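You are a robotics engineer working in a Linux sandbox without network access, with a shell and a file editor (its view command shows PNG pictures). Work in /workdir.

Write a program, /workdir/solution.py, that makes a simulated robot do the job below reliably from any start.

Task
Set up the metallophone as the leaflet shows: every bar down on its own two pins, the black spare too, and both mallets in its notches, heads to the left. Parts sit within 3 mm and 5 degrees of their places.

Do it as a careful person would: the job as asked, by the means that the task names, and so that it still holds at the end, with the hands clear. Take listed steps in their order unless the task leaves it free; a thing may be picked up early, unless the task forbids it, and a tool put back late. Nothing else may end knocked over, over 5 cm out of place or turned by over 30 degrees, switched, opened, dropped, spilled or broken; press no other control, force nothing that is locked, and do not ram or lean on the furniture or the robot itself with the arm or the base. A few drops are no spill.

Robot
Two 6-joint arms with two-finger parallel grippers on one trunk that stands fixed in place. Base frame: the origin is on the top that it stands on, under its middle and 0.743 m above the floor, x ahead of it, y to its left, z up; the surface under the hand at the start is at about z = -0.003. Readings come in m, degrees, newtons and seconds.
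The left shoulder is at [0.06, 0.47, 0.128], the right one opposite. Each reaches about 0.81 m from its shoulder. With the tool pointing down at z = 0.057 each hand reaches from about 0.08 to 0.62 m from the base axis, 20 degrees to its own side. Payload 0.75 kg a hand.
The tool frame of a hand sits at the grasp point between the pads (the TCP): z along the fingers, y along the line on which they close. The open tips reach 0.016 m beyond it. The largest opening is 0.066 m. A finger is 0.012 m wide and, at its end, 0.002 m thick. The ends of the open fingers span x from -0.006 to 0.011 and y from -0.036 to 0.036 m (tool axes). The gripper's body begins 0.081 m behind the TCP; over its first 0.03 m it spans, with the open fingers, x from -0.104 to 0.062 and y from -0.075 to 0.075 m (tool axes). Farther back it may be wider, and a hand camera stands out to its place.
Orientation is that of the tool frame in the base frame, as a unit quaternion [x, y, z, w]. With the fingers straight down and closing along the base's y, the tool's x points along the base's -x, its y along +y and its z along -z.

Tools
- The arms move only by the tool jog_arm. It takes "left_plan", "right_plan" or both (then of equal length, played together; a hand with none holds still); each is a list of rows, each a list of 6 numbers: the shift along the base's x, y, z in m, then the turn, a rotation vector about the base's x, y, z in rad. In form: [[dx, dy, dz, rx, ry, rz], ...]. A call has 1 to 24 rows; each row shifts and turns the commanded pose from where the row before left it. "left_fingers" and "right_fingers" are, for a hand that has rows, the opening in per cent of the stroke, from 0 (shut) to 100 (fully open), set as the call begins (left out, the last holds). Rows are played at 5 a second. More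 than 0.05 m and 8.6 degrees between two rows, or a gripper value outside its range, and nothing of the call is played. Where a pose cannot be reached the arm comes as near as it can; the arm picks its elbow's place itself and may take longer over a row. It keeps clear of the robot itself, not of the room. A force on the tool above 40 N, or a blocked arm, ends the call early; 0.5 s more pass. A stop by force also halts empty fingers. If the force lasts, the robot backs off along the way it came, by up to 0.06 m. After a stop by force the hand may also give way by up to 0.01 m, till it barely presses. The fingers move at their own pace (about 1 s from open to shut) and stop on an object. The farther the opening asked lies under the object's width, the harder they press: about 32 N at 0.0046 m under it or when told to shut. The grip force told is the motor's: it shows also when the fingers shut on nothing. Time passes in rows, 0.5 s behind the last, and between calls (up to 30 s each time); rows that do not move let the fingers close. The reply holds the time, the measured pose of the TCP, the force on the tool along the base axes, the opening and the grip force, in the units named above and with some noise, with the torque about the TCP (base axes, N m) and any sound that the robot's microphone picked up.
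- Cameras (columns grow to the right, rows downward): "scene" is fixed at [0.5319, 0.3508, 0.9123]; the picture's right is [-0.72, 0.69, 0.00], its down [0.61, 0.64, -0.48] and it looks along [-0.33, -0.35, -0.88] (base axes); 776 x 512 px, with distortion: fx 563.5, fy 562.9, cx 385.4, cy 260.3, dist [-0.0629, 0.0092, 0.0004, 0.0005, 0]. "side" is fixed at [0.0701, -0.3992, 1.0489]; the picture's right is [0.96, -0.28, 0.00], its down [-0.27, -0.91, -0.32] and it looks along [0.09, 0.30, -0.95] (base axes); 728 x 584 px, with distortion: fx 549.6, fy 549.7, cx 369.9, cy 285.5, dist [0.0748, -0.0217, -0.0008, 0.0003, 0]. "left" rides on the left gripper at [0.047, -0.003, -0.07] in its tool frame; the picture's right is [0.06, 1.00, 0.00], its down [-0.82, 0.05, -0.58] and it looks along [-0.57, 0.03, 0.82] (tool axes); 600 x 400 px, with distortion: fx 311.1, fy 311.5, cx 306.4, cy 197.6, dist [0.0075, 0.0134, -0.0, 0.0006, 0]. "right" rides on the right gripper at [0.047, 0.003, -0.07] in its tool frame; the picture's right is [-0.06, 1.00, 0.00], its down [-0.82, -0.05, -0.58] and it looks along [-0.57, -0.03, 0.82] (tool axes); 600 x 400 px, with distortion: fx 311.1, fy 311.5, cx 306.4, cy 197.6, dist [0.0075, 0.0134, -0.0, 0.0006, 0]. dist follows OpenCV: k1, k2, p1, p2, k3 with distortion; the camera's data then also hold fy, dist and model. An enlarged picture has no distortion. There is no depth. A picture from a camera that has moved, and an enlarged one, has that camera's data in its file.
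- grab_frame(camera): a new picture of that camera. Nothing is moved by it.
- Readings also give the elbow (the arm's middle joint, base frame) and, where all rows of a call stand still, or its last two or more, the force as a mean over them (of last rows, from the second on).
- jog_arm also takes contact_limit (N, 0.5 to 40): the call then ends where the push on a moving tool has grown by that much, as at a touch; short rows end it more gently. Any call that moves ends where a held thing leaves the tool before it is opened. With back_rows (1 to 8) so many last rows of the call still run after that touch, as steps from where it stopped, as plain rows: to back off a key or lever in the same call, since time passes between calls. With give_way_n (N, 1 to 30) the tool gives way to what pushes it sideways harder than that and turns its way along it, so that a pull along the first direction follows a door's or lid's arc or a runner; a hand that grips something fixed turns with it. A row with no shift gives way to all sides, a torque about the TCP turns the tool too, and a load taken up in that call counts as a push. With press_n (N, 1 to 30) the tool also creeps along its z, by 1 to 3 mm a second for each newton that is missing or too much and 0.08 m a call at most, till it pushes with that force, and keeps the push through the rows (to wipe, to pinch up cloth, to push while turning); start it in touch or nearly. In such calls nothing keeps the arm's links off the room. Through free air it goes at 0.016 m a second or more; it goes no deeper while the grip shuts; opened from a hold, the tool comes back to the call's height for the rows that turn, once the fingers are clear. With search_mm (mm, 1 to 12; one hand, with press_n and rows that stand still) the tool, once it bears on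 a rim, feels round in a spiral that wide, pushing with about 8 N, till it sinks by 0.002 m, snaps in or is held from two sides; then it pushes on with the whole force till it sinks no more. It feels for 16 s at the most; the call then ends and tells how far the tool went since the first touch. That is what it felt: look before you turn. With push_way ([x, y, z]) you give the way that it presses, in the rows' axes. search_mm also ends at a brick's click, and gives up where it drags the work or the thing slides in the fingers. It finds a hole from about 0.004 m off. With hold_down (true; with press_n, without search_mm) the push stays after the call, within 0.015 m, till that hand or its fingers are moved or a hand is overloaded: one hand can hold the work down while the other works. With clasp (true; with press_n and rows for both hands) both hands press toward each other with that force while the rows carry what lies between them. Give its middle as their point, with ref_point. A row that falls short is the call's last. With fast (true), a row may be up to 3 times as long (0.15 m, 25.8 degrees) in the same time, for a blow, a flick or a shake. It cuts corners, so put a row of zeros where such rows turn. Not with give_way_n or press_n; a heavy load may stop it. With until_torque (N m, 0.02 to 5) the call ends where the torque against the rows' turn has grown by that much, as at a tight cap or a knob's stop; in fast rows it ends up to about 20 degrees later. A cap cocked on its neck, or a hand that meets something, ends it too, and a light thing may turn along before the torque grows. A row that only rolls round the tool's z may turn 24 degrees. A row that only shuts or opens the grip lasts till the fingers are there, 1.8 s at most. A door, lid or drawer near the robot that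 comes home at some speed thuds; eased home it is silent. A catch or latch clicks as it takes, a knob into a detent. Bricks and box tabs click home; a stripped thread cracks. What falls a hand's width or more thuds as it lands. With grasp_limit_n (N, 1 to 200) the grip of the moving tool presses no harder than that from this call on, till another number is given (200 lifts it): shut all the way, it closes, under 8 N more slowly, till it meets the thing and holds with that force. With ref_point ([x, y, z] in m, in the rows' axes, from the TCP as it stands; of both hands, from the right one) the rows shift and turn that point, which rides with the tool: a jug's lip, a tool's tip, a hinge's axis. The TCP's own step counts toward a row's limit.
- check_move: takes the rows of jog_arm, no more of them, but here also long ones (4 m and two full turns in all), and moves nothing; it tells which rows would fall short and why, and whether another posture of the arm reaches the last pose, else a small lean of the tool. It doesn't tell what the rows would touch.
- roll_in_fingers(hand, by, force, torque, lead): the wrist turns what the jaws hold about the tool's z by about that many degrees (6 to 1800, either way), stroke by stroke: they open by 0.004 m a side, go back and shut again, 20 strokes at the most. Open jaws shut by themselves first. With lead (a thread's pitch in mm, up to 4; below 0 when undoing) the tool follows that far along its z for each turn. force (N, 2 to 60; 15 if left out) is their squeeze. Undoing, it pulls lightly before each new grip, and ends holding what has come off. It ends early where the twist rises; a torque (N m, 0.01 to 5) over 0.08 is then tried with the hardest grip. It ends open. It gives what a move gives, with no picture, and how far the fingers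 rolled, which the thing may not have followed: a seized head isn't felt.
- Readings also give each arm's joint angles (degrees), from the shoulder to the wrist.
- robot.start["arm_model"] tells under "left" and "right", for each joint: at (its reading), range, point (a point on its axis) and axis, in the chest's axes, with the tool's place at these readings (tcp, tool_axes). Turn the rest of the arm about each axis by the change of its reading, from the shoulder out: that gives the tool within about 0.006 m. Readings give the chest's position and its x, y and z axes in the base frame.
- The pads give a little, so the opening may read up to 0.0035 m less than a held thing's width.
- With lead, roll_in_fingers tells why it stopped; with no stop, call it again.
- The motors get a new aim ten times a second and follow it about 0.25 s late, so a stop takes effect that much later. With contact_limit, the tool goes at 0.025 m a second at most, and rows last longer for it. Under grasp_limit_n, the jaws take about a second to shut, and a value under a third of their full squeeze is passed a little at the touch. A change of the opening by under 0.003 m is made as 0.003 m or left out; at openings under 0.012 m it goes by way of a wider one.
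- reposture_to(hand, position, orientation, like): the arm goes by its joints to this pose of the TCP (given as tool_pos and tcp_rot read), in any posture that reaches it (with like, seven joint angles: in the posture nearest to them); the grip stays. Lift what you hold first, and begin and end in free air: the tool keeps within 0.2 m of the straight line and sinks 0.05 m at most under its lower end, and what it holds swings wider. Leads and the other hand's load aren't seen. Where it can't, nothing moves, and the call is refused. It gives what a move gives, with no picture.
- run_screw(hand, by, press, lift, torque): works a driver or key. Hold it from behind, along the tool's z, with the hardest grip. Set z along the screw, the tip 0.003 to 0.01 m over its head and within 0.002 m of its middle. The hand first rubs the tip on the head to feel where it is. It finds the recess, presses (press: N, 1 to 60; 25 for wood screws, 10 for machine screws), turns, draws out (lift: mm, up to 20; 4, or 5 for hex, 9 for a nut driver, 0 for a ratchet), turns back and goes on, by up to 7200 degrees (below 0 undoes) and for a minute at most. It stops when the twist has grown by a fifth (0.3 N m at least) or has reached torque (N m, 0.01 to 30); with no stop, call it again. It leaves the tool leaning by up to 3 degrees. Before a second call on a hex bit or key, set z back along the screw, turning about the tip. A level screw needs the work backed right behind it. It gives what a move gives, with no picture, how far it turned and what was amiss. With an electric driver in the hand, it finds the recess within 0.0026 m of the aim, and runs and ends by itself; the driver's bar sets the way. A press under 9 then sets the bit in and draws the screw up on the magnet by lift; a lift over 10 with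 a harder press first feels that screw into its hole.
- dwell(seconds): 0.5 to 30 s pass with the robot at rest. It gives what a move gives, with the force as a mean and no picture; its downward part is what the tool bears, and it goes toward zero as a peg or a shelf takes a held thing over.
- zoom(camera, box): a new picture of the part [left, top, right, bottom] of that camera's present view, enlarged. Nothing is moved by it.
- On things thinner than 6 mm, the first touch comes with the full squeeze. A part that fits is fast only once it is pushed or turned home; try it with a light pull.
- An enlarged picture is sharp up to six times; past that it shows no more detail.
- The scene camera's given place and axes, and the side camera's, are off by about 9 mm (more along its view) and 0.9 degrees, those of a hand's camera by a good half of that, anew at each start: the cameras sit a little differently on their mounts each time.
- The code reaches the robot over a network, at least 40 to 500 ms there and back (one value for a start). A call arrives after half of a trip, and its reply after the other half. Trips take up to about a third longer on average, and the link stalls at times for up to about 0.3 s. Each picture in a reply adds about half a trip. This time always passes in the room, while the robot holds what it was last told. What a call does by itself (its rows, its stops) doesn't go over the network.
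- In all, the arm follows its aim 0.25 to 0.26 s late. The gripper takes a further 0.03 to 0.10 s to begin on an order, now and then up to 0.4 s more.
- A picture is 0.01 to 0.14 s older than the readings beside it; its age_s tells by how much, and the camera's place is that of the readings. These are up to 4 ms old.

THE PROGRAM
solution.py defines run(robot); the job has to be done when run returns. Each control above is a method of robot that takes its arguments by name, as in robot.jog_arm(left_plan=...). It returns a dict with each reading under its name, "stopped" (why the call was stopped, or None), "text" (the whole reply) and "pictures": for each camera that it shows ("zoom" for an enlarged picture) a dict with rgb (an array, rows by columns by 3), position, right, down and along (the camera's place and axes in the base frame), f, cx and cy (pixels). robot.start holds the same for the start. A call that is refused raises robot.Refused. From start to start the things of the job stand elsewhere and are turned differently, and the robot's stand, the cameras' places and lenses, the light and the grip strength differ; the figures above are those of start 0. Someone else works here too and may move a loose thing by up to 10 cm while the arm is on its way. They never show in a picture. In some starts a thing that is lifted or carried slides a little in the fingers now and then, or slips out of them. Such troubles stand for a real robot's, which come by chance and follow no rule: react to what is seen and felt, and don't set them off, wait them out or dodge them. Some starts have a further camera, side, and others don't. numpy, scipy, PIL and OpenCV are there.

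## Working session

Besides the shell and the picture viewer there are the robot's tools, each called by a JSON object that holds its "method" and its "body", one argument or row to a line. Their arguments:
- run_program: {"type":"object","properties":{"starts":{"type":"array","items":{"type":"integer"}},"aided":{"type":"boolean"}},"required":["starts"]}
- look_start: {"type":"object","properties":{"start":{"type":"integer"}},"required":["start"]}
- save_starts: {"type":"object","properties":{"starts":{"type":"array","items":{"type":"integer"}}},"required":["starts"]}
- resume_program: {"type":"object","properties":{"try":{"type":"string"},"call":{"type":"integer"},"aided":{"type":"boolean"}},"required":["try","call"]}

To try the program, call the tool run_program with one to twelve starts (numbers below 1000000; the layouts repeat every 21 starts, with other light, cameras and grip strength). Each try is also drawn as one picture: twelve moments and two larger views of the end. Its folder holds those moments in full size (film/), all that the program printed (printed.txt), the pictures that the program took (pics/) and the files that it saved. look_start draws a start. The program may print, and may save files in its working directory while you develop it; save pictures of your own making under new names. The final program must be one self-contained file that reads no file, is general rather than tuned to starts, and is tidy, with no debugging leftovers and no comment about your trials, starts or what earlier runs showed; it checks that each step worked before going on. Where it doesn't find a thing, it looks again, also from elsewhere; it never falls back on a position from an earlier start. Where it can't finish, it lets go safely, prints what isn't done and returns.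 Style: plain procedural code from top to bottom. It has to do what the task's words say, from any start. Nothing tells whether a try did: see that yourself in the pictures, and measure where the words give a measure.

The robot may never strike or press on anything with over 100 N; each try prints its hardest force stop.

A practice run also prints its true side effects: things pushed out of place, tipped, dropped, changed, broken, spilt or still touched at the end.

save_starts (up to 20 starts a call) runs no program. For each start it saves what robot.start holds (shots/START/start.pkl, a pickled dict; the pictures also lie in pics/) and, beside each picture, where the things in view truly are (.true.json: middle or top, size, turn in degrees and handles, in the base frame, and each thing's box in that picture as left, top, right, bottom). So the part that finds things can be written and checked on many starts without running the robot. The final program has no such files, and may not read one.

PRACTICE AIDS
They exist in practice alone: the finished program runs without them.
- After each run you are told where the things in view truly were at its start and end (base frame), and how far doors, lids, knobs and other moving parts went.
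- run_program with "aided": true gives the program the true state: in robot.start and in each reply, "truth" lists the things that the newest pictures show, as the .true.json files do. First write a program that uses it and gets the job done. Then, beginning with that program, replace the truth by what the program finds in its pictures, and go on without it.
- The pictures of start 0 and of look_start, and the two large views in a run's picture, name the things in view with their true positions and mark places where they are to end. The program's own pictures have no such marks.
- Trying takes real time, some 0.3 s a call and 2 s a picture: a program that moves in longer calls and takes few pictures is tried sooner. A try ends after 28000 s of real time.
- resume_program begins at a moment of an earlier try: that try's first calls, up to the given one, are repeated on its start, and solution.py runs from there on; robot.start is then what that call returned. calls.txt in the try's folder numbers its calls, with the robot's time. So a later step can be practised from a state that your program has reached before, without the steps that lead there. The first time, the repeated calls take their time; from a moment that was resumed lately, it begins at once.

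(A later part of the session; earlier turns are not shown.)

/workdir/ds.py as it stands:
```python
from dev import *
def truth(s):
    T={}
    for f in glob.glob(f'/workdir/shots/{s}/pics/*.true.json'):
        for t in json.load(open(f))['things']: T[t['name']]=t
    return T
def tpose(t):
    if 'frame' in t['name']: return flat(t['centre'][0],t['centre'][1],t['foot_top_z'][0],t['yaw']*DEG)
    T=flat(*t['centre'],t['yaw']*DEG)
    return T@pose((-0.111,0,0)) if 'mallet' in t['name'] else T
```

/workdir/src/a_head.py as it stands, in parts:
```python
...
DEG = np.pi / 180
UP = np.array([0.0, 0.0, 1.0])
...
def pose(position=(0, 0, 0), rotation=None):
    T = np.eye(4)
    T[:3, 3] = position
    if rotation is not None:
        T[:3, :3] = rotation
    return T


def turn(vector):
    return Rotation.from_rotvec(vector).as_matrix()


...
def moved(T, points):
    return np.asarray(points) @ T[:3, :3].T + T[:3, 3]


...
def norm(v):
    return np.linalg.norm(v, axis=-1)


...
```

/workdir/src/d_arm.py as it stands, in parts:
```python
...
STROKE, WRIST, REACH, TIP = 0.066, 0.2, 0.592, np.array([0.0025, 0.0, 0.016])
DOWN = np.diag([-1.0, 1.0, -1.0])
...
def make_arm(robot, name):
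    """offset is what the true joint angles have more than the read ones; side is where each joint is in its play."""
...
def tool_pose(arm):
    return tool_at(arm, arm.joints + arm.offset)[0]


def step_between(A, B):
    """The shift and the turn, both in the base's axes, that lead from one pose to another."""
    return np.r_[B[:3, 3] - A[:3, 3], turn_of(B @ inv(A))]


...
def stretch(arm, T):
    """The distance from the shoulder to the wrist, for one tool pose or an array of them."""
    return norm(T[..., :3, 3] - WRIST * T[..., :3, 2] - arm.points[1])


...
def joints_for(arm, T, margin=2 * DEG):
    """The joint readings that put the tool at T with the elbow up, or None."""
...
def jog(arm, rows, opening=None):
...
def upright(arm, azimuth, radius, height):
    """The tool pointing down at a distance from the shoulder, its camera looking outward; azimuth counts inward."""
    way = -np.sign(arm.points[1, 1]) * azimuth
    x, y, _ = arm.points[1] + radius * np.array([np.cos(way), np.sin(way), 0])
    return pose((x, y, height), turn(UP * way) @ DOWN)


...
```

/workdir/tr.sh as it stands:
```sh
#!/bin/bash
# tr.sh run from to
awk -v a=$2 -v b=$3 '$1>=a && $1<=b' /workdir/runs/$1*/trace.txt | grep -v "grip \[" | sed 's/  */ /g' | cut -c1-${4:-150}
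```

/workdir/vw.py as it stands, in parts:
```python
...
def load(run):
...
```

```bash
cd /workdir && grep '!!' runs/016_start1/trace.txt | head -1 | wc -c; cat > t30.py <<'E'
from vw import *
L=load('16:1')
for n,kw,out in L['moves']:
    if n in (395,407): print(out.keys()); print({k:v for k,v in out.items() if 'right' in k or k in('stopped',)})
E
python3 t30.py; cat t18.py | head -40
```

```text
340
dict_keys(['stopped', 'time', 'left_tool_pos', 'left_tcp_rot', 'left_force', 'left_torque', 'left_gripper_width', 'left_grip_force', 'left_joint angles', 'left_elbow', 'right_tool_pos', 'right_tcp_rot', 'right_force', 'right_torque', 'right_gripper_width', 'right_grip_force', 'right_joint angles', 'right_elbow', 'right hand out of reach, approached as far as the arm can', "right joints allow a turn about the tool's z of", 'chest position', 'chest axes'])
{'stopped': None, 'right_tool_pos': [0.1963, -0.375, 0.0732], 'right_tcp_rot': [0.59, 0.807, 0.015, 0.018], 'right_force': [0.0, 1.5, 3.0], 'right_torque': [-0.05, 0.06, -0.03], 'right_gripper_width': 0.0399, 'right_grip_force': 0.1, 'right_joint angles': [36.6, -31.5, 0.0, 149.8, -1.6, 59.4, 109.7], 'right_elbow': [-0.0251, -0.5329, 0.4151], 'right hand out of reach, approached as far as the arm can': "row 4 (row 4: the arm would meet the robot's body; short by 0.011 m and 0.0 degrees)", "right joints allow a turn about the tool's z of": [60.0, -280.0]}
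dict_keys(['stopped', 'time', 'left_tool_pos', 'left_tcp_rot', 'left_force', 'left_torque', 'left_gripper_width', 'left_grip_force', 'left_joint angles', 'left_elbow', 'right_tool_pos', 'right_tcp_rot', 'right_force', 'right_torque', 'right_gripper_width', 'right_grip_force', 'right_joint angles', 'right_elbow', 'right hand out of reach, approached as far as the arm can', "right joints allow a turn about the tool's z of", 'chest position', 'chest axes'])
{'stopped': None, 'right_tool_pos': [0.197, -0.3826, 0.0534], 'right_tcp_rot': [0.588, 0.808, 0.015, 0.003], 'right_force': [0.3, -0.2, 0.9], 'right_torque': [0.06, -0.07, -0.04], 'right_gripper_width': 0.0399, 'right_grip_force': 0.0, 'right_joint angles': [32.1, -28.9, 0.0, 152.6, 0.5, 54.6, 103.9], 'right_elbow': [-0.0192, -0.5189, 0.4191], 'right hand out of reach, approached as far as the arm can': "row 2 (row 2: the arm would meet the robot's body; short by 0.005 m and 0.0 degrees)", "right joints allow a turn about the tool's z of": [0.0, -20.0]}
from ds import *
import time
def mk(s):
    st=pickle.load(open(f'shots/{s}/start.pkl','rb')); rb=SimpleNamespace(start=st)
    job=SimpleNamespace(robot=rb,arms=[make_arm(rb,'left'),make_arm(rb,'right')],parts=leaflet_steps(),frame_shape=frame_shape())
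    T=truth(s); z=T['metallophone frame']['foot_top_z'][0]
    job.frame=shifted(tpose(T['metallophone frame']),-UP*z)
    for p in job.parts:
        p.grips=grips_for(p); p.score=1
        if p.is_bar:
            if p.name in T: p.T=shifted(tpose(T[p.name]),-UP*z)
            else: print('missing',p.name); p.score=0
        else: p.T=shifted(tpose(T['ball mallet']),-UP*z)@flat(0,0,0,-np.pi/2)@pose((0.034*(p.name[0]=='s'),0,0))
    for a in job.arms: a.parked=True
    return job
if __name__=='__main__':
  for s in range(int(sys.argv[1]),int(sys.argv[2])):
    job=mk(s); out=[]; t0=time.time()
    for p in job.parts:
        if p.score==0: continue
        txt=''
        for k in range(3):
            try: m=plan_move(job,p)
            except Setback as e: txt+='FAIL'; break
            ln=lambda T: round(np.degrees(np.arccos(min(1,-(T@m.grip)[2,2]))))
            txt+='%s%.0f/%d,%d%s'%(m.arm.name[0].upper(),m.cost,ln(p.T),ln(job.frame@m.goal),'' if m.seating else '>')
            p.T=job.frame@m.goal
            if m.seating: break
        p.rest=p.seat; out.append(txt)
    print(s,'%.0fs'%(time.time()-t0),' '.join(out),flush=True)
```

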